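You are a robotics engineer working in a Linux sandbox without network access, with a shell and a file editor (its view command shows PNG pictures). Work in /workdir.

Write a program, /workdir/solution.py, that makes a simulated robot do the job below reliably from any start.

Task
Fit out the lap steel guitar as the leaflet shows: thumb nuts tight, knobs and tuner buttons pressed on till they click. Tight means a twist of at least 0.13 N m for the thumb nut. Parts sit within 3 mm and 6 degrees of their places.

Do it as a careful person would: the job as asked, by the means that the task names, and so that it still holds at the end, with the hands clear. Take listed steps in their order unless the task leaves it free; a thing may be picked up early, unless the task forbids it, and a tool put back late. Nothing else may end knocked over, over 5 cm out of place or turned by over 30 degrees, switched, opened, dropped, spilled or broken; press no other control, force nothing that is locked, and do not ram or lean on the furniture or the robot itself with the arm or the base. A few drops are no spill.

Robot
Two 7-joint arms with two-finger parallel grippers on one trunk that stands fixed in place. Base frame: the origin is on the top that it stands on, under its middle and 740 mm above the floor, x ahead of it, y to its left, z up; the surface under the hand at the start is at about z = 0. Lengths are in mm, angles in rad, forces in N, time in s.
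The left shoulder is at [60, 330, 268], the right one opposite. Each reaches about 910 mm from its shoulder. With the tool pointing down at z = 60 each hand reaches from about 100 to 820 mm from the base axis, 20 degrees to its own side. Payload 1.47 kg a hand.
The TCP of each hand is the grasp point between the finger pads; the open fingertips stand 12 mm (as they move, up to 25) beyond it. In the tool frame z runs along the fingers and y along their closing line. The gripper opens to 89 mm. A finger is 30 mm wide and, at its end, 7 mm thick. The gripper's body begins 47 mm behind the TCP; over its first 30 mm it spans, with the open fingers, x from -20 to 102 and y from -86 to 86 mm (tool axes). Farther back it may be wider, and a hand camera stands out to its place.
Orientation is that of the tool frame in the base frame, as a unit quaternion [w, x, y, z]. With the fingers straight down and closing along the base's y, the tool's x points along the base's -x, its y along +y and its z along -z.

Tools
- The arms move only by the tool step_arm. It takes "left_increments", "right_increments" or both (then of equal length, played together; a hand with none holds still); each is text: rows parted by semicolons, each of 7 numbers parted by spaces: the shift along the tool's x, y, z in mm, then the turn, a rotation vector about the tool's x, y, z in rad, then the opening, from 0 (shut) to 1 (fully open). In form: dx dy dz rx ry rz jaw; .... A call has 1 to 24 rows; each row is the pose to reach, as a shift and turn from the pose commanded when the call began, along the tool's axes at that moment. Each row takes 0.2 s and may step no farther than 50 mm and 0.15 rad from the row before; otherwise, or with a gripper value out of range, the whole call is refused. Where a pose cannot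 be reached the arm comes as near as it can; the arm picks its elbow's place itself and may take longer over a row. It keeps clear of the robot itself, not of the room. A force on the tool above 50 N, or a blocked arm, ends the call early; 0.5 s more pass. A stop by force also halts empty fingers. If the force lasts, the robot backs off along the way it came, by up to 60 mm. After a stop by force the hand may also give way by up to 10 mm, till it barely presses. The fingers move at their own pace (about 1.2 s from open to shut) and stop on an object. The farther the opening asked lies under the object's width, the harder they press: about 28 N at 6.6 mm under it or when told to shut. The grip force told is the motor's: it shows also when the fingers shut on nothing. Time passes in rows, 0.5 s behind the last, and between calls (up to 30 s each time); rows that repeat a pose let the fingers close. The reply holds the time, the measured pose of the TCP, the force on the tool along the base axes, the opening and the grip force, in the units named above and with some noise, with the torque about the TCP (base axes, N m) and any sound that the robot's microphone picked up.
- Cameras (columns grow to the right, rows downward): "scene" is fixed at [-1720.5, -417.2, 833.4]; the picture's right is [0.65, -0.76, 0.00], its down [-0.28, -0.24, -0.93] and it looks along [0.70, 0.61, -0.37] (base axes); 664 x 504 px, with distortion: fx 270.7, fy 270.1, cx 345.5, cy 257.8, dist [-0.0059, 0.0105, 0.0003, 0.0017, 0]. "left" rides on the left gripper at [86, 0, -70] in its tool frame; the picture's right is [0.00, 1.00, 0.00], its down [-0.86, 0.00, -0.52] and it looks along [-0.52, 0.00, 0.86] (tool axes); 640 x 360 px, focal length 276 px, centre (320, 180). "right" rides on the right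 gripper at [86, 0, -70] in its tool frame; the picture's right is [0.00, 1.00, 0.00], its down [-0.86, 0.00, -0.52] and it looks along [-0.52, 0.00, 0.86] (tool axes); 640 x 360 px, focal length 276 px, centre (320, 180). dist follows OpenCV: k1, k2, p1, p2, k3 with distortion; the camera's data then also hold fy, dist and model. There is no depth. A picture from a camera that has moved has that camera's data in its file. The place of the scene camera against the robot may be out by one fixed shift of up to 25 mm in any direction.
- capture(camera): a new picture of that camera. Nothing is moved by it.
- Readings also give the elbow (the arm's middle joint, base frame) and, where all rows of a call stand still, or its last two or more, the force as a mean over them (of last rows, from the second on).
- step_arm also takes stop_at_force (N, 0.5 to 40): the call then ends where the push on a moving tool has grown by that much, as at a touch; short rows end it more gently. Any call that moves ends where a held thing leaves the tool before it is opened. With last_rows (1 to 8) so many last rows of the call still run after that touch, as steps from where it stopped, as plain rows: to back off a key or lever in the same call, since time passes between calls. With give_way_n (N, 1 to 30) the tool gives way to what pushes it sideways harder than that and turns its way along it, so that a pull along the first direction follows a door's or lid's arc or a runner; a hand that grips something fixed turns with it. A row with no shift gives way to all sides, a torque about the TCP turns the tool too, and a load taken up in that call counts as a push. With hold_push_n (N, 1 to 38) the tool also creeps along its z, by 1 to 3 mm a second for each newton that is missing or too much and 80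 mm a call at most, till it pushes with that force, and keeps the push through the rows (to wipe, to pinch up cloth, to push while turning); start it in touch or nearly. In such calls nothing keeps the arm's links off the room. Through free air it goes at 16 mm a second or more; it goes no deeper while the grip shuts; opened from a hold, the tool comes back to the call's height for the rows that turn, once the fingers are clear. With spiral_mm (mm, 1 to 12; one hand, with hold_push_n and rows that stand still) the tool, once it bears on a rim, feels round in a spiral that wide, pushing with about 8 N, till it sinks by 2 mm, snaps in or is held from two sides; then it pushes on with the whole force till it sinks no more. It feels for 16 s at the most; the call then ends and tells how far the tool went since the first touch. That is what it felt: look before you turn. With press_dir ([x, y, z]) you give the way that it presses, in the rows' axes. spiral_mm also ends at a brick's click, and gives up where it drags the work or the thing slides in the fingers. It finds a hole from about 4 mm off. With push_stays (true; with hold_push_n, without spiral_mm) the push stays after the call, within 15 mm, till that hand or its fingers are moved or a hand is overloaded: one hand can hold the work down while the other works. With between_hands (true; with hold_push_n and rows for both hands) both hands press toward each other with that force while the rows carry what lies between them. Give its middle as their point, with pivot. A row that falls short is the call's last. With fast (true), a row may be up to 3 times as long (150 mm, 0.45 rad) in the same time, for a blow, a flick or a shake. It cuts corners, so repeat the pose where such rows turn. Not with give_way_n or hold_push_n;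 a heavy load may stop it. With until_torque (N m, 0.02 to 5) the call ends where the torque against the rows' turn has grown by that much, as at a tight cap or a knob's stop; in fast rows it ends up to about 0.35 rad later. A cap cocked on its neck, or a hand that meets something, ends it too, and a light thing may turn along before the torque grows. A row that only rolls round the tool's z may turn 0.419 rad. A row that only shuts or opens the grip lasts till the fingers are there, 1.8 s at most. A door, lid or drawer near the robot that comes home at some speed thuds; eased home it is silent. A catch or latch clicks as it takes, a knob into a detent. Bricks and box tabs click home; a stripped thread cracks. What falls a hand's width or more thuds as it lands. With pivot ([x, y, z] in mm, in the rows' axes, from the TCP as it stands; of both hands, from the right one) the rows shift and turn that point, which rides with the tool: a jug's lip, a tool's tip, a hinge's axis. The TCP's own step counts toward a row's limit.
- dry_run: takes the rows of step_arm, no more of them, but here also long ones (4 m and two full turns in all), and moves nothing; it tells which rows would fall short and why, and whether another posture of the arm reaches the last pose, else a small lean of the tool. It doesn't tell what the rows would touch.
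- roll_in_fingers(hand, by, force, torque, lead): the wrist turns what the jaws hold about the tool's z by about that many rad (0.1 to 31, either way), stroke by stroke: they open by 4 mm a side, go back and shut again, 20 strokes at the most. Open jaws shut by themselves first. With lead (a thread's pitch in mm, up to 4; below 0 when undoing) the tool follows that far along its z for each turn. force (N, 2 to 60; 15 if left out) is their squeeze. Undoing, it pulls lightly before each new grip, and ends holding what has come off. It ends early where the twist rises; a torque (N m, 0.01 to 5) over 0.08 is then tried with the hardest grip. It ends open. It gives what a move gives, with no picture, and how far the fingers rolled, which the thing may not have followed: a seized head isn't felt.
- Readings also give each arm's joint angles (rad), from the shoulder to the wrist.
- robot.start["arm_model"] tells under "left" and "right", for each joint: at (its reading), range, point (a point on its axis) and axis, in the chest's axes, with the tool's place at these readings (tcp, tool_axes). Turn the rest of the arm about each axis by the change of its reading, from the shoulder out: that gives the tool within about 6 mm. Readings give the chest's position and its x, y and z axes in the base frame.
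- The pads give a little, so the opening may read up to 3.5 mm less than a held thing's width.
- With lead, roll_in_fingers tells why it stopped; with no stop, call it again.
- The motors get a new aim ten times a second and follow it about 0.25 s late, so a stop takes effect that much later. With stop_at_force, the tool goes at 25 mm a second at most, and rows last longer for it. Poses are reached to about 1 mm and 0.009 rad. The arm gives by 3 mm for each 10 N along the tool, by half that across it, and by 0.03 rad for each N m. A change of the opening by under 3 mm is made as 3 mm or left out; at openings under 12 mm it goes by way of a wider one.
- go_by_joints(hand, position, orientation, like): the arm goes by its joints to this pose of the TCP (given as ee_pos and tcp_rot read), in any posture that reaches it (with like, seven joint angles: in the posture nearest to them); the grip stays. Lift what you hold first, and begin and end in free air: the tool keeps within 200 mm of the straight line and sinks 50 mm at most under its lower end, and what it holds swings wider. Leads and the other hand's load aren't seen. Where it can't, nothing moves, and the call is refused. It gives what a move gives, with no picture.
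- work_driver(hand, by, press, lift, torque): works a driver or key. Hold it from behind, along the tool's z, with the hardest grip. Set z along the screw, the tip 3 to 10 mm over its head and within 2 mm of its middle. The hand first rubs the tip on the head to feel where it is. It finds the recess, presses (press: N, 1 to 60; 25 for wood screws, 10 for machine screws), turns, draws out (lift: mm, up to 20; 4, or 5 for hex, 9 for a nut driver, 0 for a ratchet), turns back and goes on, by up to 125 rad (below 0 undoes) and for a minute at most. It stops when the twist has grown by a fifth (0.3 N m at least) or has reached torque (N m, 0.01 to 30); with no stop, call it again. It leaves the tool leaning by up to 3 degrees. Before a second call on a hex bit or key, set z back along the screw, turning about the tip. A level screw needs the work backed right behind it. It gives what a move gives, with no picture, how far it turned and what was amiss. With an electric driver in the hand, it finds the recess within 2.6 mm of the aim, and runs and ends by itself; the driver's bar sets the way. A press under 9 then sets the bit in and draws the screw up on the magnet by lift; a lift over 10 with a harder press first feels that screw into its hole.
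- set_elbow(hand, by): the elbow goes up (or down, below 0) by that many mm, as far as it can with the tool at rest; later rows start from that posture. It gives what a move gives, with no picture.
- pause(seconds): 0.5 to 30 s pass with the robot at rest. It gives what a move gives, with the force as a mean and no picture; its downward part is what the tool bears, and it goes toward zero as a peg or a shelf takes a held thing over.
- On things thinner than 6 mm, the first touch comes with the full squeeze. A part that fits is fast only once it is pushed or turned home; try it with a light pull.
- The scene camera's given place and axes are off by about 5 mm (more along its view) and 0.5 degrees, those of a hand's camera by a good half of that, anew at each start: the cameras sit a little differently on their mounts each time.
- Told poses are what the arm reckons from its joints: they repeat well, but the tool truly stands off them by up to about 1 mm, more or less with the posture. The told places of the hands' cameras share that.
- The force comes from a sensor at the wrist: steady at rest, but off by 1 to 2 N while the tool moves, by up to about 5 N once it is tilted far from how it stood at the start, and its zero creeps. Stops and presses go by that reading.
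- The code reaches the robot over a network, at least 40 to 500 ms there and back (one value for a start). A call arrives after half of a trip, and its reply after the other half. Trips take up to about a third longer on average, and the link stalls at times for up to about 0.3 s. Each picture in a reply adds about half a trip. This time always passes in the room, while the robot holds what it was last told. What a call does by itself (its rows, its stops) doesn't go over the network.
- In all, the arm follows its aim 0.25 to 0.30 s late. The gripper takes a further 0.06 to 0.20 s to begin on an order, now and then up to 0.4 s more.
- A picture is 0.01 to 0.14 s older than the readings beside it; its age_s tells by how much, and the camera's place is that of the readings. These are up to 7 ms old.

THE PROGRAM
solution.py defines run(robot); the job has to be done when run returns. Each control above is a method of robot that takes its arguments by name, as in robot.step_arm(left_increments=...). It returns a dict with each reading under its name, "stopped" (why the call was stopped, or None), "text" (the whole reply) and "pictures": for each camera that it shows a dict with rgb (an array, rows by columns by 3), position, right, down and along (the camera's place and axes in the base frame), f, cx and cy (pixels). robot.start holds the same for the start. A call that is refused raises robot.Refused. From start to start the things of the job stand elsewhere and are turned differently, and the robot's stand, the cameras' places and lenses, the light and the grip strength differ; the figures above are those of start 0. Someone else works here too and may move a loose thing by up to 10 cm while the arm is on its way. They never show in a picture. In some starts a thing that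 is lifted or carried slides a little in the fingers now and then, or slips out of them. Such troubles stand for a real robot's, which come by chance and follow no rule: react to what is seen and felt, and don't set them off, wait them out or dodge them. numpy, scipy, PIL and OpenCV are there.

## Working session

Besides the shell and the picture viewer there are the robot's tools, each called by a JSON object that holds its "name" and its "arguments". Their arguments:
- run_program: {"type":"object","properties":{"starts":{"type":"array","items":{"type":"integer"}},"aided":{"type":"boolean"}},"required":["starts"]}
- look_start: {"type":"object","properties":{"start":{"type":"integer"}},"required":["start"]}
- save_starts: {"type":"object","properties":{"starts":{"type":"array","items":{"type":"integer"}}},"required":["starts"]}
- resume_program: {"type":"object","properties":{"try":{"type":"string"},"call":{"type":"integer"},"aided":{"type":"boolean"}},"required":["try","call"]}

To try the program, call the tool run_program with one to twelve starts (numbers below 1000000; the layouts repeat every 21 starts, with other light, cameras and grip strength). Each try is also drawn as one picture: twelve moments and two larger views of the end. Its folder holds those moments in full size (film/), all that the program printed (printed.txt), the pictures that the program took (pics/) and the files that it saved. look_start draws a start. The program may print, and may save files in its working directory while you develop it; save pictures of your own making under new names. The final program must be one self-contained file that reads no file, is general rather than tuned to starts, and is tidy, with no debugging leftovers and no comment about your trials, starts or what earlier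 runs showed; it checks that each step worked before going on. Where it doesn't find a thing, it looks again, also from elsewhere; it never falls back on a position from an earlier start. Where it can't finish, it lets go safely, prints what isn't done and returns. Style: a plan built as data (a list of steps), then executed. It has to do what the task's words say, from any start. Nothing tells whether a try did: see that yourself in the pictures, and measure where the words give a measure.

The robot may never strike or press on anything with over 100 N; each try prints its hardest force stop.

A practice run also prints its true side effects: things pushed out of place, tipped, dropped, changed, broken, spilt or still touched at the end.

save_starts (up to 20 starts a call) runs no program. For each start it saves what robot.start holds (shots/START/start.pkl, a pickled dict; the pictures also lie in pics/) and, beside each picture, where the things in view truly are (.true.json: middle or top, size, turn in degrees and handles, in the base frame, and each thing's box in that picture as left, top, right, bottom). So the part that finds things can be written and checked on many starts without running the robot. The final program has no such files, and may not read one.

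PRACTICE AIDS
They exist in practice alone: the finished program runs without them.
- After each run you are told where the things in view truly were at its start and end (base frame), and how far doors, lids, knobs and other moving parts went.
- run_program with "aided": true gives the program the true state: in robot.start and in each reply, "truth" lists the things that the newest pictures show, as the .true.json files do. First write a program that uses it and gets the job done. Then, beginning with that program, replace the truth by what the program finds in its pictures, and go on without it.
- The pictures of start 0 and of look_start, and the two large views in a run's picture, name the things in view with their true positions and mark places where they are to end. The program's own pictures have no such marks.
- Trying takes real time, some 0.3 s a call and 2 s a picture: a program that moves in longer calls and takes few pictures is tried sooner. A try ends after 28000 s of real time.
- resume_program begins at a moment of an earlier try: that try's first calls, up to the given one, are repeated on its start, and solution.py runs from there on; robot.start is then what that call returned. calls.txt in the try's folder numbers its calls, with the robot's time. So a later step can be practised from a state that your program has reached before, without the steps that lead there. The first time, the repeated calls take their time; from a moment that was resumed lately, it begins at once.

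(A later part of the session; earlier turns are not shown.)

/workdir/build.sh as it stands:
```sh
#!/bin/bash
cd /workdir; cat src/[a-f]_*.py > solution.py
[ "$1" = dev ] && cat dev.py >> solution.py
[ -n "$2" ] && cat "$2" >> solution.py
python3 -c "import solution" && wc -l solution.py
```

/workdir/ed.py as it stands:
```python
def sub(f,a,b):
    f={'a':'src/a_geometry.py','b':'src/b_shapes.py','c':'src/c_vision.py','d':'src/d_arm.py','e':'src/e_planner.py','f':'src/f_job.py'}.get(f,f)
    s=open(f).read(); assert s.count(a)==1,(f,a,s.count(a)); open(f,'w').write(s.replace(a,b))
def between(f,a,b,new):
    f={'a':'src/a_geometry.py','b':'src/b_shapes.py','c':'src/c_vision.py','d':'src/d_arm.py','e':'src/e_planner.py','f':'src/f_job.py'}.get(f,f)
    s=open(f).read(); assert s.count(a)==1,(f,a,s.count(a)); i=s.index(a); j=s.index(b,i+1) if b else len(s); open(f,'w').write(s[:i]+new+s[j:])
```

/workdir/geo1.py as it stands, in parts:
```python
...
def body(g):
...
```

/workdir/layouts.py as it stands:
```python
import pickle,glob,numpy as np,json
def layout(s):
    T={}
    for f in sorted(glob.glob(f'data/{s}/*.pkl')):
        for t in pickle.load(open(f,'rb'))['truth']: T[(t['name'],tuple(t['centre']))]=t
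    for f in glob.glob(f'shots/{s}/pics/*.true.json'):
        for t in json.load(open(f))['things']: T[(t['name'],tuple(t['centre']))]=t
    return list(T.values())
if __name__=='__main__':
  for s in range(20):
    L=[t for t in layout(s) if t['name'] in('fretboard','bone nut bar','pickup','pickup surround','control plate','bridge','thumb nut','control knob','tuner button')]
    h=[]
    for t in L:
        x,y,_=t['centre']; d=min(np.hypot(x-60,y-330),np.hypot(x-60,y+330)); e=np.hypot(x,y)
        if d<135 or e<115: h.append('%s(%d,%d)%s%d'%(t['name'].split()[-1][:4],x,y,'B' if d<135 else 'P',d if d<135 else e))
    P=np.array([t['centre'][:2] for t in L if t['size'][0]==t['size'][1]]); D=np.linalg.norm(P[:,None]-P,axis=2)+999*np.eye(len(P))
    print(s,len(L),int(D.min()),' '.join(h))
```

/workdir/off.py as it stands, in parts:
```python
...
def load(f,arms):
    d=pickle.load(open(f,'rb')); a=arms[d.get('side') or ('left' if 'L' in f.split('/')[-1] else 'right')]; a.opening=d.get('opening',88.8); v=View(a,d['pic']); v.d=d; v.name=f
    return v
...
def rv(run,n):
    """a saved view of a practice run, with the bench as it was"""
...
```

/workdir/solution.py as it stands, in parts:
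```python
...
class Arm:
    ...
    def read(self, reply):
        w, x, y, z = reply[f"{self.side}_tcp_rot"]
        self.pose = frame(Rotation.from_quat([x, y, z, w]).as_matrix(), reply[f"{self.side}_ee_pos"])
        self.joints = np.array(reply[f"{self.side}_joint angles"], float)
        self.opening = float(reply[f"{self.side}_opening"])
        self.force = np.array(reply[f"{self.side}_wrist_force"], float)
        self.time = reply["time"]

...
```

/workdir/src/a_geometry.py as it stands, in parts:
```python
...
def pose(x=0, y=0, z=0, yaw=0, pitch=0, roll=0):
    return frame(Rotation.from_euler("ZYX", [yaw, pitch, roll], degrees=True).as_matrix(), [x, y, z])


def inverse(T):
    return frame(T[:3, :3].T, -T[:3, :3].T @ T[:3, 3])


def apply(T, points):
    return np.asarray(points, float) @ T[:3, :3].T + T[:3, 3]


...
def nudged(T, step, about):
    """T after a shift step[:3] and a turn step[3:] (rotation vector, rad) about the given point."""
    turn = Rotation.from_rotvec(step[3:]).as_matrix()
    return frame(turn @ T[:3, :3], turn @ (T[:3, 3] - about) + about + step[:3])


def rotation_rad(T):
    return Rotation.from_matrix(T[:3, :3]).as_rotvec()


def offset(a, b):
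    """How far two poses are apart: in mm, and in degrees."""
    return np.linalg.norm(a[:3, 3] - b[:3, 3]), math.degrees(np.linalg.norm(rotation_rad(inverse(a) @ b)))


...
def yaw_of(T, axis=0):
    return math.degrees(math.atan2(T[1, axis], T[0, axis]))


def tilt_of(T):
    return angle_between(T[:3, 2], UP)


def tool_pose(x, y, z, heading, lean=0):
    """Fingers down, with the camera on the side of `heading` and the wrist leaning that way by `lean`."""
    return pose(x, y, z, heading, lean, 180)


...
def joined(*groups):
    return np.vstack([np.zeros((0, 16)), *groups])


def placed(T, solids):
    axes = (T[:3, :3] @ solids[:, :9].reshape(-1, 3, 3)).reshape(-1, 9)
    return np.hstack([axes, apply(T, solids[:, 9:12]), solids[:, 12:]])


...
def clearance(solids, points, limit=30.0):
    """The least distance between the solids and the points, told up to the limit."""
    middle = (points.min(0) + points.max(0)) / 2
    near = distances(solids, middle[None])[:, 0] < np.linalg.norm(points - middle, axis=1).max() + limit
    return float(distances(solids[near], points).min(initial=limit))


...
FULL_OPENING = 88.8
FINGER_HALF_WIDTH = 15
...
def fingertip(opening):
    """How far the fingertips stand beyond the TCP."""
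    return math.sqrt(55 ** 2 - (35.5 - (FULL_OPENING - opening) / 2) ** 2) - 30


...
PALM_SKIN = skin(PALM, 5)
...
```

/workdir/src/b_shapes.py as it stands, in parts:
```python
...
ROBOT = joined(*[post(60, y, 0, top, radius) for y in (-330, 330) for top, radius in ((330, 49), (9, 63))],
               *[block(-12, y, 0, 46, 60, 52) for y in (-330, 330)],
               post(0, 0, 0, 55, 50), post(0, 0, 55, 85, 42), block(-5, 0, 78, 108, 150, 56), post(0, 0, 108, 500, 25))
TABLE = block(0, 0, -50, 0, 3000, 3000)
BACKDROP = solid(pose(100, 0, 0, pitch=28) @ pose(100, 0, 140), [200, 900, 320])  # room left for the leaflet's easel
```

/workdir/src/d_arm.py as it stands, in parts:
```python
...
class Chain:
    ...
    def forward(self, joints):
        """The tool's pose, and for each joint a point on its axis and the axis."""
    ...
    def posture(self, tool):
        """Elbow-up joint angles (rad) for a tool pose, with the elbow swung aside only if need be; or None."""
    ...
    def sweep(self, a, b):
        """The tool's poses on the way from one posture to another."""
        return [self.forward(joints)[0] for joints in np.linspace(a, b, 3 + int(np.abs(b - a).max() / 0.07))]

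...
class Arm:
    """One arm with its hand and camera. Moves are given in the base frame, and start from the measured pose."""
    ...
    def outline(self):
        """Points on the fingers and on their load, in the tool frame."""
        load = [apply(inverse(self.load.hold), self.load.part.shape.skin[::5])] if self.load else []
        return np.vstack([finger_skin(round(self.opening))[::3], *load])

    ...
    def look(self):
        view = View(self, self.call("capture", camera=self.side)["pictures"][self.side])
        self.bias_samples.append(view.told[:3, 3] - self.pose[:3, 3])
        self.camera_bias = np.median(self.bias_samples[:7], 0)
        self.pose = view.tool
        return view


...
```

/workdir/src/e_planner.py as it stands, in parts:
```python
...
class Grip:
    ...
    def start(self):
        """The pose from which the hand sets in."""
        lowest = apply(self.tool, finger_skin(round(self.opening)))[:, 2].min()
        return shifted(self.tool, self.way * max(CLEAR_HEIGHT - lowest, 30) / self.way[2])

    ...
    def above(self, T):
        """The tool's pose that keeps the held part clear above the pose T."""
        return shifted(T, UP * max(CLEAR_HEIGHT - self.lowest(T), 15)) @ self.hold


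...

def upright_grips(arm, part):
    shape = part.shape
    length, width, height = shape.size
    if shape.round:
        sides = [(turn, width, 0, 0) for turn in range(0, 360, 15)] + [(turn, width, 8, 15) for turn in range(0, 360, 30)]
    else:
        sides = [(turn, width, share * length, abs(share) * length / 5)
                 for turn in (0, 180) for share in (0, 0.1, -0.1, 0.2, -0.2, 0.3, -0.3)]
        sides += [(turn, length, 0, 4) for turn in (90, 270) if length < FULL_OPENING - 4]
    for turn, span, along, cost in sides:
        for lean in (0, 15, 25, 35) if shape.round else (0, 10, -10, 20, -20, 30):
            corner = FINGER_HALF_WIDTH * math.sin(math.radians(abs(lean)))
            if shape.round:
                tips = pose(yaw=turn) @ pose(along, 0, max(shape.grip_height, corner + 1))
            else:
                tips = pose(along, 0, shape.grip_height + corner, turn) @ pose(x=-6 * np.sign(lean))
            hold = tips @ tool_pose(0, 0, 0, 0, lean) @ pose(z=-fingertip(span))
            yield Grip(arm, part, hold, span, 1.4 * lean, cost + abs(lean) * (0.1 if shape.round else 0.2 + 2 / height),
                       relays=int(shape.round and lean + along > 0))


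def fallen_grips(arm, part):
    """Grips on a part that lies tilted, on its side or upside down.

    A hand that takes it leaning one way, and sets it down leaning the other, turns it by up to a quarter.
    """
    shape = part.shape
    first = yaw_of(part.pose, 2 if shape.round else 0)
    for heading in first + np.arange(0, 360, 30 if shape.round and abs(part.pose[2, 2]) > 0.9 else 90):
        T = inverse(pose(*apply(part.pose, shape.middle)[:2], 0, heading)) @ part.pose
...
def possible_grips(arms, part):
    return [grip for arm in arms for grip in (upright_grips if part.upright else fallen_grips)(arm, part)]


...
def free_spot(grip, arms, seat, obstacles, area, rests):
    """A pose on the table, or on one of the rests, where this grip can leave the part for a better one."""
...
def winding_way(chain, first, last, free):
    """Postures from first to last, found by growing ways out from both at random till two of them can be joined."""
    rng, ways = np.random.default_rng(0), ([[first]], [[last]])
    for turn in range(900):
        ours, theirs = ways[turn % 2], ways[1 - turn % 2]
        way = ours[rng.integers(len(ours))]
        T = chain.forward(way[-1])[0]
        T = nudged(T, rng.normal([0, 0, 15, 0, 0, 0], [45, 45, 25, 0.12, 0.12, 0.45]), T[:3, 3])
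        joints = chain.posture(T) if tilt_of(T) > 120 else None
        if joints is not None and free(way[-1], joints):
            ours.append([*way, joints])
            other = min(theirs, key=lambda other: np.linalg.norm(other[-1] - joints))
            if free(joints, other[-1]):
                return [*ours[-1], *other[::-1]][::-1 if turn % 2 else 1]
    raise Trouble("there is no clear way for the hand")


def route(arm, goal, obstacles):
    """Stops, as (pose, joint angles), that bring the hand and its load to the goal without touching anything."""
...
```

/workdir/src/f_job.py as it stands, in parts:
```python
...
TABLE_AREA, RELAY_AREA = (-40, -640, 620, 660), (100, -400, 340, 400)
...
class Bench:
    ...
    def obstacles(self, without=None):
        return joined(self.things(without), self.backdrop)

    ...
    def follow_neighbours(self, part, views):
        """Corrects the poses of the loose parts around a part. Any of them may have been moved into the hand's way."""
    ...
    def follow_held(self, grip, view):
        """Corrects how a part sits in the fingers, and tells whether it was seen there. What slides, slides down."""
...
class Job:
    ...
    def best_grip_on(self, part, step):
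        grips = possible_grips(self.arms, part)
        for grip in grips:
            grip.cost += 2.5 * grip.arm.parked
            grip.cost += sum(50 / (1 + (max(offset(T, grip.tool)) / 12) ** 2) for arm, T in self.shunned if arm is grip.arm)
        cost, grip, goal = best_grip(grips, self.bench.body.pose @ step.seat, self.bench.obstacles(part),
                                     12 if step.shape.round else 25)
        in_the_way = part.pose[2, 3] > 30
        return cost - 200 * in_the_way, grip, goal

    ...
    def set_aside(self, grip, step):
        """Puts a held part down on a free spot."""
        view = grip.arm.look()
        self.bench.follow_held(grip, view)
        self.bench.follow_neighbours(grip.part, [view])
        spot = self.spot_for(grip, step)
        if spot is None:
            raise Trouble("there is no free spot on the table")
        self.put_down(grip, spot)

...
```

View /workdir/v/m.png

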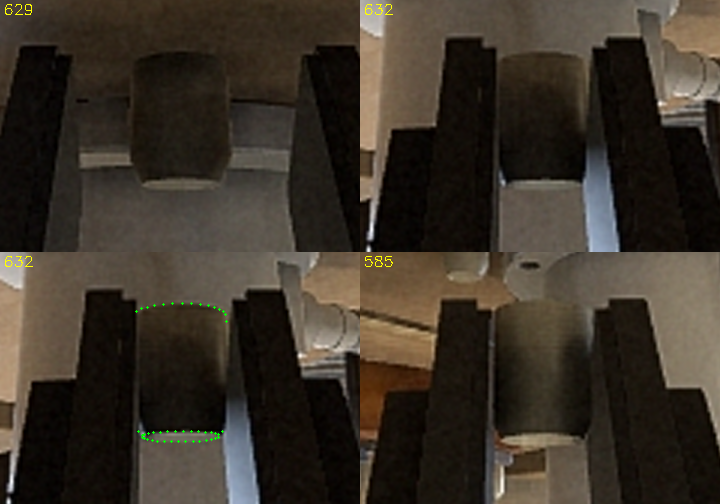

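```bash
cd /workdir; awk '/^\[ *(19[5-9]|2[0-5][0-9]) /' runs/031_start24/printed.txt | grep -E "choose|take|find thumb" | sed -E 's/\(cpu [0-9.]+\)//' | cut -c1-200; awk '/^\[ *(6[4-9][0-9]|7[0-9][0-9]) /' runs/031_start24/printed.txt | grep -E "choose|dry_run" | sed -E 's/\(cpu [0-9.]+\)//; s/.*tool/tool/; s/.*short by/   short by/; s/ and 0.*//' | cut -c1-100 | paste - - | head -24; cat t_plan.py; cat t_route.py
```

```text
[200  505.9]   choose right thumb nut at (49.0 -242.2 -0.0 y0.0 t0.0) tool (60.1 -222.8 30.1 y60.0 t145.0) lean 35 w 18 open 27 RELAY 1 
[202  509.1]     find thumb nut 1 (49.1 -242.2 -0.0 y0.0 t0.0) 0.80(f0.80 s0.94 c0.85) err[ 0.1 -0.2 -0. ] tilt 0
[206  516.5]     find thumb nut 1 (49.2 -241.9 0.0 y0.0 t0.0) 0.65(f0.80 s0.90 c0.32) err[0.2 0.1 0. ] tilt 0
[208  520.5]   ! take the fingers did not close on the part
[220  549.4]   choose right thumb nut at (45.3 -243.7 0.0 y-8.3 t0.0) tool (27.8 -229.9 30.1 y141.7 t145.0) lean 35 w 18 open 27 RELAY 1 
[223  558.8]     find thumb nut 1 (46.2 -244.0 0.0 y-8.3 t0.0) 0.82(f0.82 s0.94 c0.90) err[0.2 0.  0. ] tilt 0
[227  566.4]     find thumb nut 1 (46.5 -244.6 0.1 y-8.3 t0.0) 0.73(f0.73 s0.89 c0.77) err[ 0.5 -0.6  0.1] tilt 0
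[229  570.8]   ! take the fingers did not close on the part
[241  600.7]   choose right thumb nut at (46.5 -245.6 0.0 y-6.8 t0.0) tool (48.7 -227.2 30.0 y83.2 t155.0) lean 25 w 18 open 34 RELAY 1 
[244  611.3]     find thumb nut 1 (46.6 -245.8 -0.0 y0.0 t0.0) 0.75(f0.75 s0.96 c0.94) err[-0.4  0.2 -0. ] tilt 0
[244  611.3]   choose right thumb nut at (46.6 -245.8 -0.0 y0.0 t0.0) tool (37.3 -229.7 30.0 y120.0 t155.0) lean 25 w 18 open 34 RELAY 1 
[247  615.3]     find thumb nut 1 (46.5 -245.4 -0.0 y-0.0 t0.0) 0.73(f0.73 s0.96 c0.93) err[-0.5  0.6 -0. ] tilt 0
[251  622.0]     find thumb nut 1 (47.0 -246.1 -0.0 y0.0 t0.0) 0.58(f0.79 s0.94 c0.23) err[-0.  -0.1 -0. ] tilt 0
[253  626.4]   take True opening 16.7 
tool (99.8 250.9 35.2 y-59.5 t145.0) lean 25 w 15 open 31 RELAY 2 	   short by 4.0 mm
tool (95.8 257.2 35.3 y-59.5 t145.0) lean 25 w 15 open 31 RELAY 2 	   short by 7.0 mm
tool (99.9 250.5 35.2 y-59.5 t145.0) lean 25 w 15 open 31 RELAY 2 	   short by 4.0 mm
tool (99.8 250.3 30.1 y-59.5 t145.0) lean 25 w 15 open 31 RELAY 2 	   short by 12.0 mm
tool (95.8 257.2 35.3 y-59.5 t145.0) lean 25 w 15 open 31 RELAY 2 	   short by 7.0 mm
tool (95.7 257.5 30.1 y-59.5 t145.0) lean 25 w 15 open 31 RELAY 2 	   short by 14.0 mm
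tool (100.0 250.2 35.2 y-59.5 t145.0) lean 25 w 15 open 31 RELAY 2 	   short by 4.0 mm
tool (99.8 250.5 30.1 y-59.5 t145.0) lean 25 w 15 open 31 RELAY 2 	   short by 13.0 mm
tool (95.9 257.3 35.3 y-59.5 t145.0) lean 25 w 15 open 31 RELAY 2 	   short by 7.0 mm
tool (95.7 257.4 30.1 y-59.5 t145.0) lean 25 w 15 open 31 RELAY 2 	   short by 4.0 mm
tool (100.0 250.3 35.2 y-59.5 t145.0) lean 25 w 15 open 31 RELAY 2 	   short by 12.0 mm
tool (99.8 250.2 30.1 y-59.5 t145.0) lean 25 w 15 open 31 RELAY 2 	   short by 13.0 mm
tool (95.9 256.9 35.3 y-59.5 t145.0) lean 25 w 15 open 31 RELAY 2 	   short by 7.0 mm
tool (95.4 257.6 30.1 y-59.5 t145.0) lean 25 w 15 open 31 RELAY 2 	   short by 4.0 mm
tool (99.8 250.5 35.2 y-59.5 t145.0) lean 25 w 15 open 31 RELAY 2 	   short by 4.0 mm
tool (99.9 250.2 30.1 y-59.5 t145.0) lean 25 w 15 open 31 RELAY 2 	   short by 13.0 mm
tool (95.8 257.2 35.3 y-59.5 t145.0) lean 25 w 15 open 31 RELAY 2 	   short by 7.0 mm
tool (100.1 250.4 35.2 y-59.5 t145.0) lean 25 w 15 open 31 RELAY 2 	   short by 13.0 mm
tool (95.8 257.6 30.1 y-59.5 t145.0) lean 25 w 15 open 31 RELAY 2 	   short by 4.0 mm
tool (95.7 257.4 35.3 y-59.5 t145.0) lean 25 w 15 open 31 RELAY 2 	   short by 5.0 mm
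tool (99.9 250.1 30.1 y-59.5 t145.0) lean 25 w 15 open 31 RELAY 2 	   short by 13.0 mm
tool (95.9 257.3 30.1 y-59.5 t145.0) lean 25 w 15 open 31 RELAY 2 	   short by 4.0 mm
tool (99.8 250.3 35.2 y-59.5 t145.0) lean 25 w 15 open 31 RELAY 2 	   short by 13.0 mm
tool (95.6 257.5 35.3 y-59.5 t145.0) lean 25 w 15 open 31 RELAY 2 	   short by 7.0 mm
from off import *
import types
SEQ=[(FRETBOARD,pose(0,32.5,40,90)),(NUT_BAR,pose(0,245,32)),(PICKUP,pose(0,-273,26)),(PLATE,pose(64,-247,40,90)),(SURROUND,pose(0,-273,40)),(BRIDGE,pose(0,-337,40))]+[(THUMB_NUT,pose(x,y,52)) for x,y in STUDS]+[(KNOB,pose(x,y,45)) for x,y in POTS]+[(BUTTON,pose(x,y,49)) for x,y in TUNERS]
for s in map(int,sys.argv[1:]) if sys.argv[1:] else range(20):
    rob=types.SimpleNamespace(start=pickle.load(open(f'shots/{s}/start.pkl','rb'))); arms=[Arm(rob,k) for k in('left','right')]
    B=CAL[s][0]; parts=[Part(SH[t['name']],truepose(t)) for t in layout(s) if t['name'] in SH]
    fixed=joined(ROBOT,placed(B,joined(BODY.solids,BACKDROP)),placed(B@pose(-42,515,0,8),BYSTANDERS[0].solids),placed(B@pose(-42,-525),BYSTANDERS[1].solids),*[placed(shifted(p.pose,-12*UP),p.shape.stand) for p in parts if p.shape.stand is not None]); done=[]; out=[]; t0=time.time()
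    obs=lambda w:joined(fixed,*[p.solids for p in parts+done if p is not w])
    for sh,seat in SEQ:
        seat=B@seat
        for k in range(2):
            c,g,goal=min((best_grip(possible_grips(arms,p),seat,obs(p),12 if sh.round else 25) for p in parts if p.shape is sh),key=lambda r:r[0],default=(NO_WAY,None,None))
            if g is None: out.append('**%s NONE'%sh.name); break
            txt='%s:%s%.0f'%(sh.name.split()[-1][:4],g.arm.side[0],c)+(' L%d'%(g.slant/1.4) if (g.slant/1.4) else '')+(' end' if g.width!=sh.size[1] else '')+(' o%d'%(g.hold@pose(z=fingertip(g.width)))[0,3] if not sh.round and g.cost>.1 else '')+(' n' if g.opening<min(88,g.width+15) else '')
            if goal is not None: out.append(txt); parts.remove(g.part); done.append(Part(sh,goal)); break
            T=free_spot(g,arms,seat,obs(g.part),(100,-400,340,400),[]); out.append(txt+' ->'+('**NOSPOT' if T is None else '(%d,%d)'%tuple(T[:2,3])))
            if T is None: break
            g.part.pose=T
    print(s,'%.0fs'%(time.time()-t0),' | '.join(out),flush=True)
# offline: round parts at random places near the arm bases; grip, route in, spot, route out
from off import *
import types
rng=np.random.default_rng(int(sys.argv[1]))
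SEATS={THUMB_NUT:pose(30,-337,52),KNOB:pose(64,-217,45),BUTTON:pose(28,321,49),BRIDGE:pose(0,-337,40),NUT_BAR:pose(0,245,32),PLATE:pose(64,-247,40,90),PICKUP:pose(0,-273,26),SURROUND:pose(0,-273,40)}
order=[FRETBOARD,NUT_BAR,PICKUP,PLATE,SURROUND,BRIDGE,THUMB_NUT,KNOB,BUTTON]
for it in range(int(sys.argv[2])):
    s=int(rng.integers(20)); sh=[BUTTON,THUMB_NUT,BUTTON,KNOB,BRIDGE,NUT_BAR,PLATE,PICKUP,SURROUND][it%9] if len(sys.argv)<4 else SH[sys.argv[3]]
    rob=types.SimpleNamespace(start=pickle.load(open(f'shots/{s}/start.pkl','rb'))); arms=[Arm(rob,k) for k in('left','right')]
    B=CAL[s][0]; parts=[Part(SH[t['name']],truepose(t)) for t in layout(s) if t['name'] in SH]
    fixed=joined(ROBOT,placed(B,joined(BODY.solids,BACKDROP)),placed(B@pose(-42,515,0,8),BYSTANDERS[0].solids),placed(B@pose(-42,-525),BYSTANDERS[1].solids),*[placed(shifted(p.pose,-12*UP),p.shape.stand) for p in parts if p.shape.stand is not None and p.shape is not sh]); t0=time.time()
    mine=[p for p in parts if p.shape is sh]; me=mine[rng.integers(len(mine))]; parts=[p for p in parts if order.index(p.shape)>=order.index(sh) and p is not me]
    ob=joined(fixed,*[p.solids for p in parts]); seat=B@SEATS[sh]
    for _ in range(100):
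        a=rng.uniform(0,7); r=rng.uniform(30,100); T=pose(*me.pose[:2,3]+r*np.array([np.cos(a),np.sin(a)]),0,yaw_of(me.pose)+rng.normal(0,10))
        if clearance(ob,apply(T,sh.skin))>8: break
    me.pose=T; out=['%s at %s:'%(sh.name,T[:2,3].round())]
    c,g,goal=best_grip(possible_grips(arms,me),seat,ob,12 if sh.round else 25)
    if g is None: print(s,*out,'**NONE'); continue
    arm=g.arm; out.append('%s%.0f L%d'%(arm.side[0],c,180-tilt_of(g.tool)))
    def go(T):
        t=time.time()
        try: R=route(arm,T,joined(TABLE,ob)); out.append('ok%d(%.1fs)'%(len(R),time.time()-t))
        except Trouble as e: out.append('**NOWAY(%.1fs)'%(time.time()-t))
        arm.pose=T; arm.joints=arm.chain.posture(T)
    arm.pose=arm.mirrored(340,300,130,0,0); arm.joints=arm.chain.posture(arm.pose); arm.opening=g.opening
    go(g.start); arm.load=g; arm.opening=g.width
    if goal is None: goal=free_spot(g,arms,seat,ob,(100,-400,340,400),[])
    if goal is None: out.append('**NOSPOT')
    else: go(g.above(goal))
    print(s,*out,flush=True)
```

```bash
cd /workdir; cat > e1.py <<'E'
from ed import *
between('e','def upright_grips','def fallen_grips','''def upright_grips(arm, part):
    shape = part.shape
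    length, width, height = shape.size
    if shape.round:
        sides = [(turn, width, 0, 0) for turn in range(0, 360, 15)]
        sides += [(turn, width, along, 2 * along) for turn in range(0, 360, 30) for along in (4, 8)]
    else:
        sides = [(turn, width, share * length, abs(share) * length / 5)
                 for turn in (0, 180) for share in (0, 0.1, -0.1, 0.2, -0.2, 0.3, -0.3)]
        sides += [(turn, length, 0, 4) for turn in (90, 270) if length < FULL_OPENING - 4]
    for turn, span, along, cost in sides:
        for lean in (0, 15, 25, 35) if shape.round else (0, 10, -10, 20, -20, 30):
            corner = FINGER_HALF_WIDTH * math.sin(math.radians(abs(lean)))
            if shape.round:
                rise = along * math.tan(math.radians(lean))
                free_height = max(shape.grip_height, corner + 1 + rise)  # how much of its side the pads leave bare
                if free_height > 0.7 * height:
                    continue
                tips = pose(yaw=turn) @ pose(along, 0, free_height - rise)
            else:
                tips = pose(along, 0, shape.grip_height + corner, turn) @ pose(x=-6 * np.sign(lean))
            hold = tips @ tool_pose(0, 0, 0, 0, lean) @ pose(z=-fingertip(span))
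            yield Grip(arm, part, hold, span, 1.4 * lean, cost + abs(lean) * (0.1 if shape.round else 0.2 + 2 / height),
                       relays=int(shape.round and lean + along > 0))


''')
sub('e','''        joints = chain.posture(T) if tilt_of(T) > 120 else None''','''        joints = chain.posture(T) if tilt_of(T) > 120 and T[0, 3] > min(ends_ahead) - 50 else None''')
sub('e','''    rng, ways = np.random.default_rng(0), ([[first]], [[last]])
''','''    rng, ways = np.random.default_rng(0), ([[first]], [[last]])
    ends_ahead = [chain.forward(joints)[0][0, 3] for joints in (first, last)]
''')
sub('f','''        grips = possible_grips(self.arms, part)
        for grip in grips:
            grip.cost += 2.5 * grip.arm.parked
            grip.cost += sum(50 / (1 + (max(offset(T, grip.tool)) / 12) ** 2) for arm, T in self.shunned if arm is grip.arm)
''','''        grips = []
        for grip in possible_grips(self.arms, part):
            failures = sum(1 / (1 + (max(offset(T, grip.tool)) / 12) ** 2) for arm, T in self.shunned if arm is grip.arm)
            grip.cost += 2.5 * grip.arm.parked + 50 * failures
            if failures < 1.8:
                grips.append(grip)
''')
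sub('f','''        view = grip.arm.look()
        self.bench.follow_held(grip, view)
        self.bench.follow_neighbours(grip.part, [view])
''','''        shape, as_taken, view = grip.part.shape, grip.hold, grip.arm.look()
        self.bench.follow_held(grip, view)
        self.bench.follow_neighbours(grip.part, [view])
        if shape.round and offset(as_taken, grip.hold)[1] < 12:  # so small a tilt rights itself
            grip.hold = nudged(grip.hold, np.r_[0, 0, 0, rotation_rad(as_taken @ inverse(grip.hold))], shape.middle)
''')
E
cat ed.py; python3 e1.py; awk '/^\[ *(51[0-9]|52[0-9]|53[0-2]) /' runs/031_start30/printed.txt | sed -E 's/\(cpu [0-9.]+\)//' | cut -c1-220
```

```text
def sub(f,a,b):
    f={'a':'src/a_geometry.py','b':'src/b_shapes.py','c':'src/c_vision.py','d':'src/d_arm.py','e':'src/e_planner.py','f':'src/f_job.py'}.get(f,f)
    s=open(f).read(); assert s.count(a)==1,(f,a,s.count(a)); open(f,'w').write(s.replace(a,b))
def between(f,a,b,new):
    f={'a':'src/a_geometry.py','b':'src/b_shapes.py','c':'src/c_vision.py','d':'src/d_arm.py','e':'src/e_planner.py','f':'src/f_job.py'}.get(f,f)
    s=open(f).read(); assert s.count(a)==1,(f,a,s.count(a)); i=s.index(a); j=s.index(b,i+1) if b else len(s); open(f,'w').write(s[:i]+new+s[j:])
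[512 1024.7]     find tuner button 1 (26.6 231.3 0.0 y0.0 t0.0) 0.81(f0.81 s0.92 c0.94) err[-1.4 -0.7 -0.5] tilt 0
[516 1031.3]     find tuner button 1 (26.5 230.9 -0.0 y0.0 t0.0) 0.65(f0.65 s0.86 c0.96) err[-1.5 -1.1 -0.5] tilt 0
[518 1035.0]   take True opening 15.6 
[519 1035.0]     see tuner button fit 0.84 share 0.63 d [-0.81 -0.04  0.24] [-0.05 -0.36  0.07] err[-1.4 -0.5  0.1] tilt 0
[521 1038.4] REFUSED go_by_joints it found no way there; nothing moved
[521 1042.5]   go left (-152.6 -111.1 145.5 y-173.2 t156.8) wanted [ 2.14  0.39  0.    1.75 -0.26  1.32 -0.77] got [ 2.49  0.42 -0.41  1.76 -0.12  1.3  -0.87] (-153.1 -111.0 146.2 y-173.2 t156.5) 
[522 1042.5] REFUSED go_by_joints it found no way there; nothing moved
[522 1044.5]   ~ step_arm left hand out of reach, approached as far as the arm can: row 2 (row 2: the arm would meet the robot's body; short by 12.0 mm and 0.035 rad)
[522 1044.5]   ! go a pose was out of reach
[523 1044.5]     see tuner button fit 0.74 share 0.63 d [-0.21 -0.02  0.25] [-0.06 -0.08  0.09] err[-0.5 -0.3 -0.9] tilt 13
[524 1044.5] REFUSED go_by_joints it found no way there; nothing moved
[524 1051.8]   ~ step_arm left hand out of reach, approached as far as the arm can: row 16 (row 16: the arm would meet the robot's body; short by 8.0 mm and 0.017 rad)
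[524 1051.8]   ! go a pose was out of reach
[525 1051.8] REFUSED go_by_joints it found no way there; nothing moved
[525 1054.9]   go left (-157.7 -86.3 141.0 y-168.6 t161.5) wanted [ 2.64  0.38 -0.59  1.86  0.06  1.26 -0.9 ] got [ 2.95  0.52 -0.98  1.85  0.26  1.28 -1.05] (-157.3 -85.9 140.2 y-168.5 t161.5) 
[526 1054.9] REFUSED go_by_joints it found no way there; nothing moved
[526 1058.7]   go left (-243.5 -57.7 202.5 y-172.3 t170.9) wanted [ 2.3   0.09  0.    2.02 -0.19  1.03 -0.62] got [ 2.95  0.11 -0.68  2.02 -0.1   1.02 -0.68] (-243.7 -57.9 202.8 y-172.3 t170.9) 
[531 1068.1]   lower gap 0.25 at (27.5 231.8 0.0 y0.0 t0.0) off [-0.45  0.11] F [0.6 0.6 0.1] 
```

```bash
cd /workdir; awk '/^\[ *(50[5-9]|51[0-1]|53[2-9]|54[0-9]) /' runs/031_start30/printed.txt | grep -E "choose|go |REF|take" | sed -E 's/\(cpu [0-9.]+\)//' | cut -c1-220; cat > t1.py <<'E'
from off import *
import types
v=rv('031_start30',519); b=v.b
rob=types.SimpleNamespace(start=pickle.load(open(f'shots/9/start.pkl','rb'))); arms=[Arm(rob,k) for k in('left','right')]
b.backdrop=placed(b.body.pose,BACKDROP)
arm=arms[0]; arm.pose=v.tool; arm.joints=arm.chain.posture(arm.pose); arm.opening=16
g=Grip(arm,v.held,v.d['load'][1],16,35,0,1); arm.load=g
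print(arm.pose[:3,3],yaw_of(arm.pose),tilt_of(arm.pose),arm.joints)
ob=b.obstacles(v.held)
spot=free_spot(g,arms,b.body.pose@pose(28,321,49),ob,RELAY_AREA,[]); goal=g.above(spot)
print(goal[:3,3],yaw_of(goal),tilt_of(goal),arm.chain.posture(goal))
for T in arm.chain.sweep(arm.joints,arm.chain.posture(goal))[::3]:
    print('  ',T[:3,3],round(yaw_of(T)),round(tilt_of(T)),'%.0f %.0f %.0f'%(clearance(ROBOT,apply(T,arm.outline()),99),clearance(ROBOT,apply(T,PALM_SKIN),99),clearance(ob,apply(T,arm.outline()),99)))
t=time.time()
for T,q in route(arm,goal,joined(TABLE,ob)): print(T[:3,3],round(yaw_of(T)),round(tilt_of(T)),q)
print(time.time()-t)
E
python3 t1.py
```

```text
[506 1011.9]   choose left tuner button at (27.5 231.8 0.0 y0.0 t0.0) tool (17.4 221.7 30.1 y-135.0 t145.0) lean 35 w 16 open 32 RELAY 1 
[546 1090.8]   choose left tuner button at (26.9 232.1 -0.0 y-0.1 t0.0) tool (34.1 219.7 30.1 y-60.1 t145.0) lean 35 w 16 open 25 RELAY 1 
[-45.75 159.19 106.44] -134.9972244435317 145.20489902471064 [ 2.22 -0.18  0.    2.63 -0.08  1.3  -0.09]
[137.01  93.07 106.04] -30.000000000000004 145.0 [ 1.01 -0.09  0.    2.54  0.29  1.25  0.32]
   [-45.75 159.19 106.4 ] -135 145 71 53 71
   [-25.32 143.35 105.24] -118 146 58 -0 58
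   [ -2.28 128.47 104.51] -102 146 62 -24 62
   [ 23.91 115.07 104.2 ] -85 146 50 -20 50
   [ 53.63 103.96 104.29] -69 146 26 9 26
   [ 87.04  96.19 104.78] -52 146 24 22 24
   [123.98  92.94 105.64] -36 145 47 59 47
[-52.63 263.36 177.66] -137 153 [ 2.45 -0.78  0.    2.81  0.08  1.58  0.05]
[ -8.35 158.46 165.07] -44 160 [ 1.53 -1.12  0.    3.02  0.35  1.32  0.69]
[137.01  93.07 106.04] -30 145 [ 1.01 -0.09  0.    2.54  0.29  1.25  0.32]
0.64858078956604
```

```bash
cd /workdir; nproc; (python3 t_plan.py 0 1 2 3 4 5 6 7 8 9 > o1.txt & python3 t_plan.py 10 11 12 13 14 15 16 17 18 19 > o2.txt & python3 t_route.py 5 45 > o3.txt & python3 t_route.py 6 30 "thumb nut" > o4.txt; wait); grep -c '\*\*' o1.txt o2.txt o3.txt o4.txt; cat o1.txt o2.txt | awk '{printf "%s %s ", $1, $2; n=split($0,a,"|"); for(i=1;i<=n;i++) if (a[i] ~ /->|\*\*/) printf "|%s", a[i]; print ""}' | cut -c1-200; grep '\*\*' o3.txt o4.txt
```

```text
2
o1.txt:0
o2.txt:0
o3.txt:1
o4.txt:0
0 35s | nut:r14 L15 ->(300,-375) | nut:r14 L15 ->(325,-375) | butt:l14 L15 ->(150,100) | butt:l21 L25 ->(175,100) | butt:l30 L35 ->(175,100) 
1 23s | nut:r14 L15 ->(225,-150) | butt:l14 L15 ->(150,100) | butt:l14 L15 ->(175,100) | butt:l14 L15 ->(150,100) | butt:l15 L25 ->(175,100) | butt:l15 L25 ->(175,100) 
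2 24s | nut:r20 L35 ->(300,-375) | butt:l14 L15 ->(175,100) | butt:l14 L15 ->(175,100) | butt:l14 L15 ->(175,100) | butt:l15 L25 ->(175,100) | butt:l15 L15 ->(150,100) | butt:l18 L35 ->(150,100) 
3 32s | nut:r52 L35 ->(300,-325) | knob:r36 L35 ->(175,-50) | knob:l32 L35 ->(175,-50) | butt:l14 L15 ->(150,100) | butt:l15 L25 ->(225,100) | butt:l15 L25 ->(175,100) | butt:l16 L35 ->(125,100) | but
4 16s | nut:r15 L25 ->(300,-375) | knob:l15 L25 ->(175,-50) | butt:l14 L15 ->(175,100) | butt:l15 L25 ->(175,100) | butt:l15 L25 ->(175,100) | butt:l15 L25 ->(175,100) | butt:l20 L35 ->(175,100) 
5 16s | nut:r14 L15 ->(225,-150) | butt:l14 L15 ->(175,100) | butt:l14 L15 ->(150,100) | butt:l15 L25 ->(175,100) | butt:l33 L35 ->(175,100) 
6 17s | nut:r14 L15 ->(225,-150) | nut:r14 L15 ->(225,-150) | butt:l14 L15 ->(175,100) | butt:l14 L15 ->(175,100) | butt:l15 L25 ->(175,100) | butt:l15 L25 ->(175,100) | butt:l18 L35 ->(175,100) 
7 30s | brid:r40 L30 o19 ->(225,-50) | nut:r15 L25 ->(225,-75) | nut:r15 L25 ->(225,-75) | knob:l14 L15 ->(200,-100) | butt:r14 L15 ->(125,100) | butt:l15 L25 ->(125,100) | butt:l16 L15 ->(125,100) | 
8 16s | nut:r15 L25 ->(250,-175) | butt:l14 L15 ->(200,125) | butt:l14 L15 ->(200,125) | butt:r14 L15 ->(175,75) | butt:l15 L25 ->(200,125) 
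9 21s | nut:r15 L25 ->(200,-125) | nut:r21 L35 n ->(200,-125) | knob:r15 L25 ->(175,-25) | butt:l14 L15 ->(125,100) | butt:l14 L15 ->(125,100) | butt:l15 L25 ->(125,100) | butt:l21 L35 ->(125,100) 
10 63s | nut:r15 L25 ->(250,-175) | knob:r14 L15 ->(250,-175) | butt:l14 L15 ->(200,125) | butt:r14 L15 ->(175,75) | butt:l15 L25 ->(200,125) | butt:l15 L25 ->(200,125) | butt:r16 L35 ->(175,50) | but
11 18s | nut:r14 L15 ->(225,-125) | butt:l14 L15 ->(150,100) | butt:l23 L35 ->(150,100) | butt:l31 L35 ->(175,100) 
12 25s | nut:r15 L25 ->(250,-175) | knob:r14 L15 ->(250,-175) | butt:l14 L15 ->(200,125) | butt:l15 L25 ->(200,125) | butt:r16 L35 ->(175,50) | butt:l16 L35 ->(200,100) 
13 19s | nut:r15 L25 ->(250,-150) | nut:r20 L35 n ->(250,-150) | butt:l14 L15 ->(200,125) | butt:r14 L15 ->(150,100) | butt:l15 L25 ->(200,125) | butt:l15 L25 ->(200,125) 
14 29s | nut:r26 L25 ->(250,-175) | knob:r14 L15 ->(250,-175) | butt:l14 L15 ->(200,125) | butt:l15 L25 ->(150,100) | butt:r33 L35 ->(200,125) | butt:l49 L35 ->(200,125) 
15 29s | nut:r15 L25 ->(300,-375) | nut:r15 L25 ->(300,-375) | knob:r14 L15 ->(175,-25) | butt:l14 L15 ->(175,100) | butt:l15 L25 ->(175,100) | butt:l15 L25 ->(175,100) | butt:l15 L25 ->(150,100) | bu
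16 28s | nut:r15 L25 ->(250,-175) | nut:r24 L35 ->(250,-175) | butt:l14 L15 ->(200,125) | butt:l14 L15 ->(175,25) | butt:l17 L35 ->(175,100) | butt:r15 L25 ->(150,100) | butt:l17 L35 ->(200,125) 
17 21s | nut:r15 L25 ->(250,-125) | nut:r15 L25 ->(250,-125) | butt:l15 L25 ->(200,125) | butt:l15 L25 ->(200,125) | butt:l16 L35 ->(150,100) 
18 30s | nut:r15 L25 ->(200,-125) | knob:l14 L15 ->(200,-125) | knob:r20 L35 ->(200,-125) | butt:l14 L15 ->(125,100) | butt:l14 L15 ->(125,100) | butt:l15 L25 ->(125,100) | butt:l16 L35 ->(125,100) | 
19 23s | nut:r14 L15 ->(275,-225) | nut:r31 L35 ->(275,-225) | knob:r14 L15 ->(275,-200) | knob:r14 L15 ->(275,-200) | butt:l14 L15 ->(275,225) | butt:l14 L15 ->(175,0) | butt:l14 L15 ->(200,25) | but
o3.txt:1 control plate at [93. 15.]: **NONE
```

```bash
cd /workdir; ./build.sh dev; python3 -c "import ast;ast.parse(open('solution.py').read())"; cat brief.sh
```

```text
2019 solution.py
#!/bin/bash
# the notable lines of a run
grep -E "Trouble|Not done|HIGH|  ! |  ~ |REFUSED|take False|get_ready|DROP|NEIGHBOUR|drag_clear|not noticed|  add |start_thread|BUDGET|survey|fitted out|end;|  go |Error|error|find [a-z ]+ [0-9]+ *$" "$1"/printed.txt | grep -v "heard: snap$" | cut -c1-${2:-220}
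```

{"name": "run_program", "arguments": {"starts": [45,32,34,36], "aided": true}}

```text
start 45: the program ran to its end; ended at 1396 s after 725 calls; force stops 0; side effects: none; picture: runs/032_start45/film.png
truly, at the start (base frame, mm): fretboard middle [210.0, 285.0, 15.0], turned -90.0 degrees; bone nut bar middle [127.0, 116.0, 12.0], turned 21.0 degrees; pickup middle [188.0, 11.0, 15.0], turned 7.0 degrees; pickup surround middle [184.0, -96.0, 5.0], turned 8.0 degrees; control plate middle [90.0, -118.0, 14.0], turned -79.0 degrees; bridge middle [199.0, -252.0, 9.0], turned 9.0 degrees; leaflet middle [525.0, 242.0, 133.0], turned -92.0 degrees; lap steel body middle [322.0, 105.0, 30.0], turned -90.0 degrees; short batten rest middle [90.0, -118.0, 6.0], turned -79.0 degrees
truly, at the end (base frame, mm): fretboard middle [322.0, 138.0, 43.0], turned -90.0 degrees; pickup middle [321.0, -167.0, 41.0], turned 90.0 degrees; pickup surround middle [321.0, -167.0, 45.0], turned -90.0 degrees; control plate middle [385.0, -142.0, 42.0], turned 90.0 degrees; bridge middle [322.0, -231.0, 48.0], turned -90.0 degrees; thumb nut middle [351.0, -232.0, 59.0], turned -119.0 degrees; thumb nut middle [291.0, -232.0, 59.0], turned -132.0 degrees; control knob middle [386.0, -112.0, 54.0], turned -47.0 degrees; control knob middle [385.0, -172.0, 54.0], turned -69.0 degrees; packet of strings middle [280.0, 620.0, 9.0], turned -82.0 degrees; tin of wax middle [280.0, -420.0, 16.0], turned -90.0 degrees; long batten rest middle [210.0, 285.0, 6.0], turned -90.0 degrees; leaflet middle [525.0, 242.0, 133.0], turned -92.0 degrees
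------------------------------------------------------------------------------------------------------------------------------------------------------------------------------------------------------------------------------------------------------------------------------------------------------------------------------------------------------------------------------------------------------------------------------------------------------------------------------------------------------------------------------------------------------------------------------------------------------------------------------------------------------------------------------------------------------------------------------------------------------------------------------------------------------------------------------------------------------------------------------------------------------------------------------------------------------------------------------------------------------------------------------------------------------------------------------------------------------------------------------------------------------------------------------------------------------------------------------------------------------------------------------------------------------------------------------------------------------------------------------------------------------------------------------------------------------------------------------------------------------------------------------------------------------------------------------------------------------------------------------------------------------------------------------------------------------------------------------------------------------------------------------------------------------------------------------------------------------------------------------------------------------------------------------------------------------------------------------------------------------------------------------------------------------------------------------------------------------------------------------------------------------------------------------------------------------------------------------------------------------------------------------------------------------------------------------------------------------------------------------------------------------------------------------------------------------------------------------------------------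---------------------------------------------------------------------
[723 1395.8] end; real 1299 s

start 32: the program ran to its end; ended at 1067 s after 512 calls; force stops 0; side effects: none; picture: runs/032_start32/film.png
truly, at the start (base frame, mm): fretboard middle [260.0, 235.0, 15.0], turned -90.0 degrees; bone nut bar middle [140.0, -30.0, 12.0], turned 10.0 degrees; pickup middle [231.0, -36.0, 15.0], turned 6.0 degrees; pickup surround middle [250.0, -139.0, 5.0], turned -1.0 degrees; control plate middle [163.0, -157.0, 14.0], turned -74.0 degrees; thumb nut middle [268.0, -376.0, 7.0], turned -104.0 degrees; lap steel body middle [372.0, 55.0, 30.0], turned -90.0 degrees; long batten rest middle [260.0, 235.0, 6.0], turned -90.0 degrees; short batten rest middle [163.0, -157.0, 6.0], turned -74.0 degrees; leaflet middle [600.0, 64.0, 133.0], turned -88.0 degrees; tin of wax middle [330.0, -470.0, 16.0], turned -90.0 degrees
truly, at the end (base frame, mm): fretboard middle [371.0, 88.0, 43.0], turned -90.0 degrees; pickup middle [372.0, -218.0, 41.0], turned -90.0 degrees; pickup surround middle [373.0, -218.0, 45.0], turned -90.0 degrees; control plate middle [435.0, -192.0, 42.0], turned -90.0 degrees; bridge middle [371.0, -282.0, 48.0], turned -90.0 degrees; thumb nut middle [402.0, -282.0, 59.0], turned -156.0 degrees; thumb nut middle [342.0, -282.0, 59.0], turned -58.0 degrees; control knob middle [436.0, -222.0, 54.0], turned 138.0 degrees; control knob middle [436.0, -162.0, 54.0], turned -118.0 degrees; packet of strings middle [330.0, 570.0, 9.0], turned -82.0 degrees; tin of wax middle [330.0, -470.0, 16.0], turned -90.0 degrees; long batten rest middle [260.0, 235.0, 6.0], turned -90.0 degrees; banded pack of coasters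 middle [340.0, 870.0, 12.0], turned -90.0 degrees
---------------------------------------------------------------------------------------------------------------------------------------------------------------------------------------------------------------------------------------------------------------------------------------------------------------------------------------------------------------------------------------------------------------------------------------------------------------------------------------------------------------------------------------------------------------------------------------------------------------------------------------------------------------------------------------------------------------------------------------------------------------------------------------------------------------------------------------------------------------------------------------------------------------------------------------------------------------------------------------------------------------------------------------------------------------------------------------------------------------------------------------------------------------------------------------------------------------------------------------------------------------------------------------------------------------------------------------------------------------------------------------------------------------------------------------------------------------------------------------------------------------------------------------------------------------------------------------------------------------------------------------------------------------------------------------------------------------------------------------------------------------------------------------------------------------------------------------------------------------------------------------------------------------------------------------------------------------------------------------------------------------------------------------------------------------------------------------------------------------------------------------------------------------------------------------------------------------------------------------------------------------------------------------------------------------------------------------------------------------------------------------------------------------------------------------------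-------------------------------------------------------------------------------------------------------------------------
[512 1066.6] end; real 968 s

start 34: the program ran to its end; ended at 1191 s after 635 calls; force stops 0; side effects: none; picture: runs/032_start34/film.png
truly, at the start (base frame, mm): fretboard middle [260.0, 135.0, 15.0], turned -90.0 degrees; bone nut bar middle [169.0, -31.0, 12.0], turned 7.0 degrees; pickup middle [230.0, -124.0, 15.0], turned 18.0 degrees; control plate middle [108.0, -134.0, 14.0], turned -74.0 degrees; bridge middle [248.0, -415.0, 9.0], turned 5.0 degrees; leaflet middle [585.0, -35.0, 133.0], turned -92.0 degrees; lap steel body middle [372.0, -45.0, 30.0], turned -90.0 degrees; tin of wax middle [330.0, -570.0, 16.0], turned -90.0 degrees
truly, at the end (base frame, mm): fretboard middle [372.0, -12.0, 43.0], turned -90.0 degrees; pickup middle [372.0, -318.0, 41.0], turned -90.0 degrees; pickup surround middle [372.0, -318.0, 45.0], turned -90.0 degrees; control plate middle [436.0, -293.0, 42.0], turned -90.0 degrees; bridge middle [372.0, -382.0, 48.0], turned 90.0 degrees; thumb nut middle [342.0, -382.0, 59.0], turned -157.0 degrees; thumb nut middle [402.0, -382.0, 59.0], turned -90.0 degrees; control knob middle [436.0, -262.0, 54.0], turned -107.0 degrees; control knob middle [436.0, -322.0, 54.0], turned -139.0 degrees; tin of wax middle [330.0, -570.0, 16.0], turned -90.0 degrees; banded pack of coasters middle [340.0, 770.0, 12.0], turned -90.0 degrees; wooden muddler middle [334.0, 900.0, 75.0], turned -90.0 degrees
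------------------------------------------------------------------------------------------------------------------------------------------------------------------------------------------------------------------------------------------------------------------------------------------------------------------------------------------------------------------------------------------------------------------------------------------------------------------------------------------------------------------------------------------------------------------------------------------------------------------------------------------------------------------------------------------------------------------------------------------------------------------------------------------------------------------------------------------------------------------------------------------------------------------------------------------------------------------------------------------------------------------------------------------------------------------------------------------------------------------------------------------------------------------------------------------------------------------------------------------------------------------------------------------------------------------------------------------------------------------------------------------------------------------------------------------------------------------------------------------------------------------------------------------------------------------------------------------------------------------------------------------------------------------------------------------------------------------------------------------------------------------------------------------------------------------------------------------------------------------------------------------------------------------------------------------------------------------------------------------------------------------------------------------------------------------------------------------------------------------------------------------------------------------------------------------------------------------------------------------------------------------------------------------------------------------------------------------------------------------------------------------------------------------------------------------------------------------------------------------------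---------------------------------------------------------------------
[630 1191.2] end; real 1077 s

start 36: the program ran to its end; ended at 1105 s after 582 calls; force stops 0; side effects: none; picture: runs/032_start36/film.png
truly, at the start (base frame, mm): fretboard middle [260.0, 235.0, 15.0], turned -90.0 degrees; pickup middle [260.0, -45.0, 15.0], turned 1.0 degrees; pickup surround middle [240.0, -172.0, 5.0], turned -12.0 degrees; control plate middle [161.0, -142.0, 14.0], turned -79.0 degrees; lap steel body middle [372.0, 55.0, 30.0], turned -90.0 degrees; long batten rest middle [260.0, 235.0, 6.0], turned -90.0 degrees; leaflet middle [591.0, 16.0, 133.0], turned -88.0 degrees
truly, at the end (base frame, mm): fretboard middle [372.0, 88.0, 43.0], turned -90.0 degrees; pickup middle [372.0, -217.0, 41.0], turned -90.0 degrees; pickup surround middle [372.0, -217.0, 45.0], turned -90.0 degrees; control plate middle [435.0, -192.0, 42.0], turned -90.0 degrees; bridge middle [372.0, -282.0, 48.0], turned 90.0 degrees; thumb nut middle [401.0, -282.0, 59.0], turned -131.0 degrees; thumb nut middle [341.0, -282.0, 59.0], turned -128.0 degrees; control knob middle [436.0, -222.0, 54.0], turned -153.0 degrees; control knob middle [436.0, -162.0, 54.0], turned -112.0 degrees; tin of wax middle [330.0, -470.0, 16.0], turned -90.0 degrees; packet of strings middle [330.0, 570.0, 9.0], turned -82.0 degrees; long batten rest middle [260.0, 235.0, 6.0], turned -90.0 degrees; banded pack of coasters middle [340.0, 870.0, 12.0], turned -90.0 degrees
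------------------------------------------------------------------------------------------------------------------------------------------------------------------------------------------------------------------------------------------------------------------------------------------------------------------------------------------------------------------------------------------------------------------------------------------------------------------------------------------------------------------------------------------------------------------------------------------------------------------------------------------------------------------------------------------------------------------------------------------------------------------------------------------------------------------------------------------------------------------------------------------------------------------------------------------------------------------------------------------------------------------------------------------------------------------------------------------------------------------------------------------------------------------------------------------------------------------------------------------------------------------------------------------------------------------------------------------------------------------------------------------------------------------------------------------------------------------------------------------------------------------------------------------------------------------------------------------------------------------------------------------------------------------------------------------------------------------------------------------------------------------------------------------------------------------------------------------------------------------------------------------------------------------------------------------------------------------------------------------------------------------------------------------------------------------------------------------------------------------------------------------------------------------------------------------------------------------------------------------------------------------------------------------------------------------------------------------------------------------------------------------------------------------------------------------------------------------------------------------------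----------------------------------------------------------------------
[582 1105.3] end; real 984 s
```

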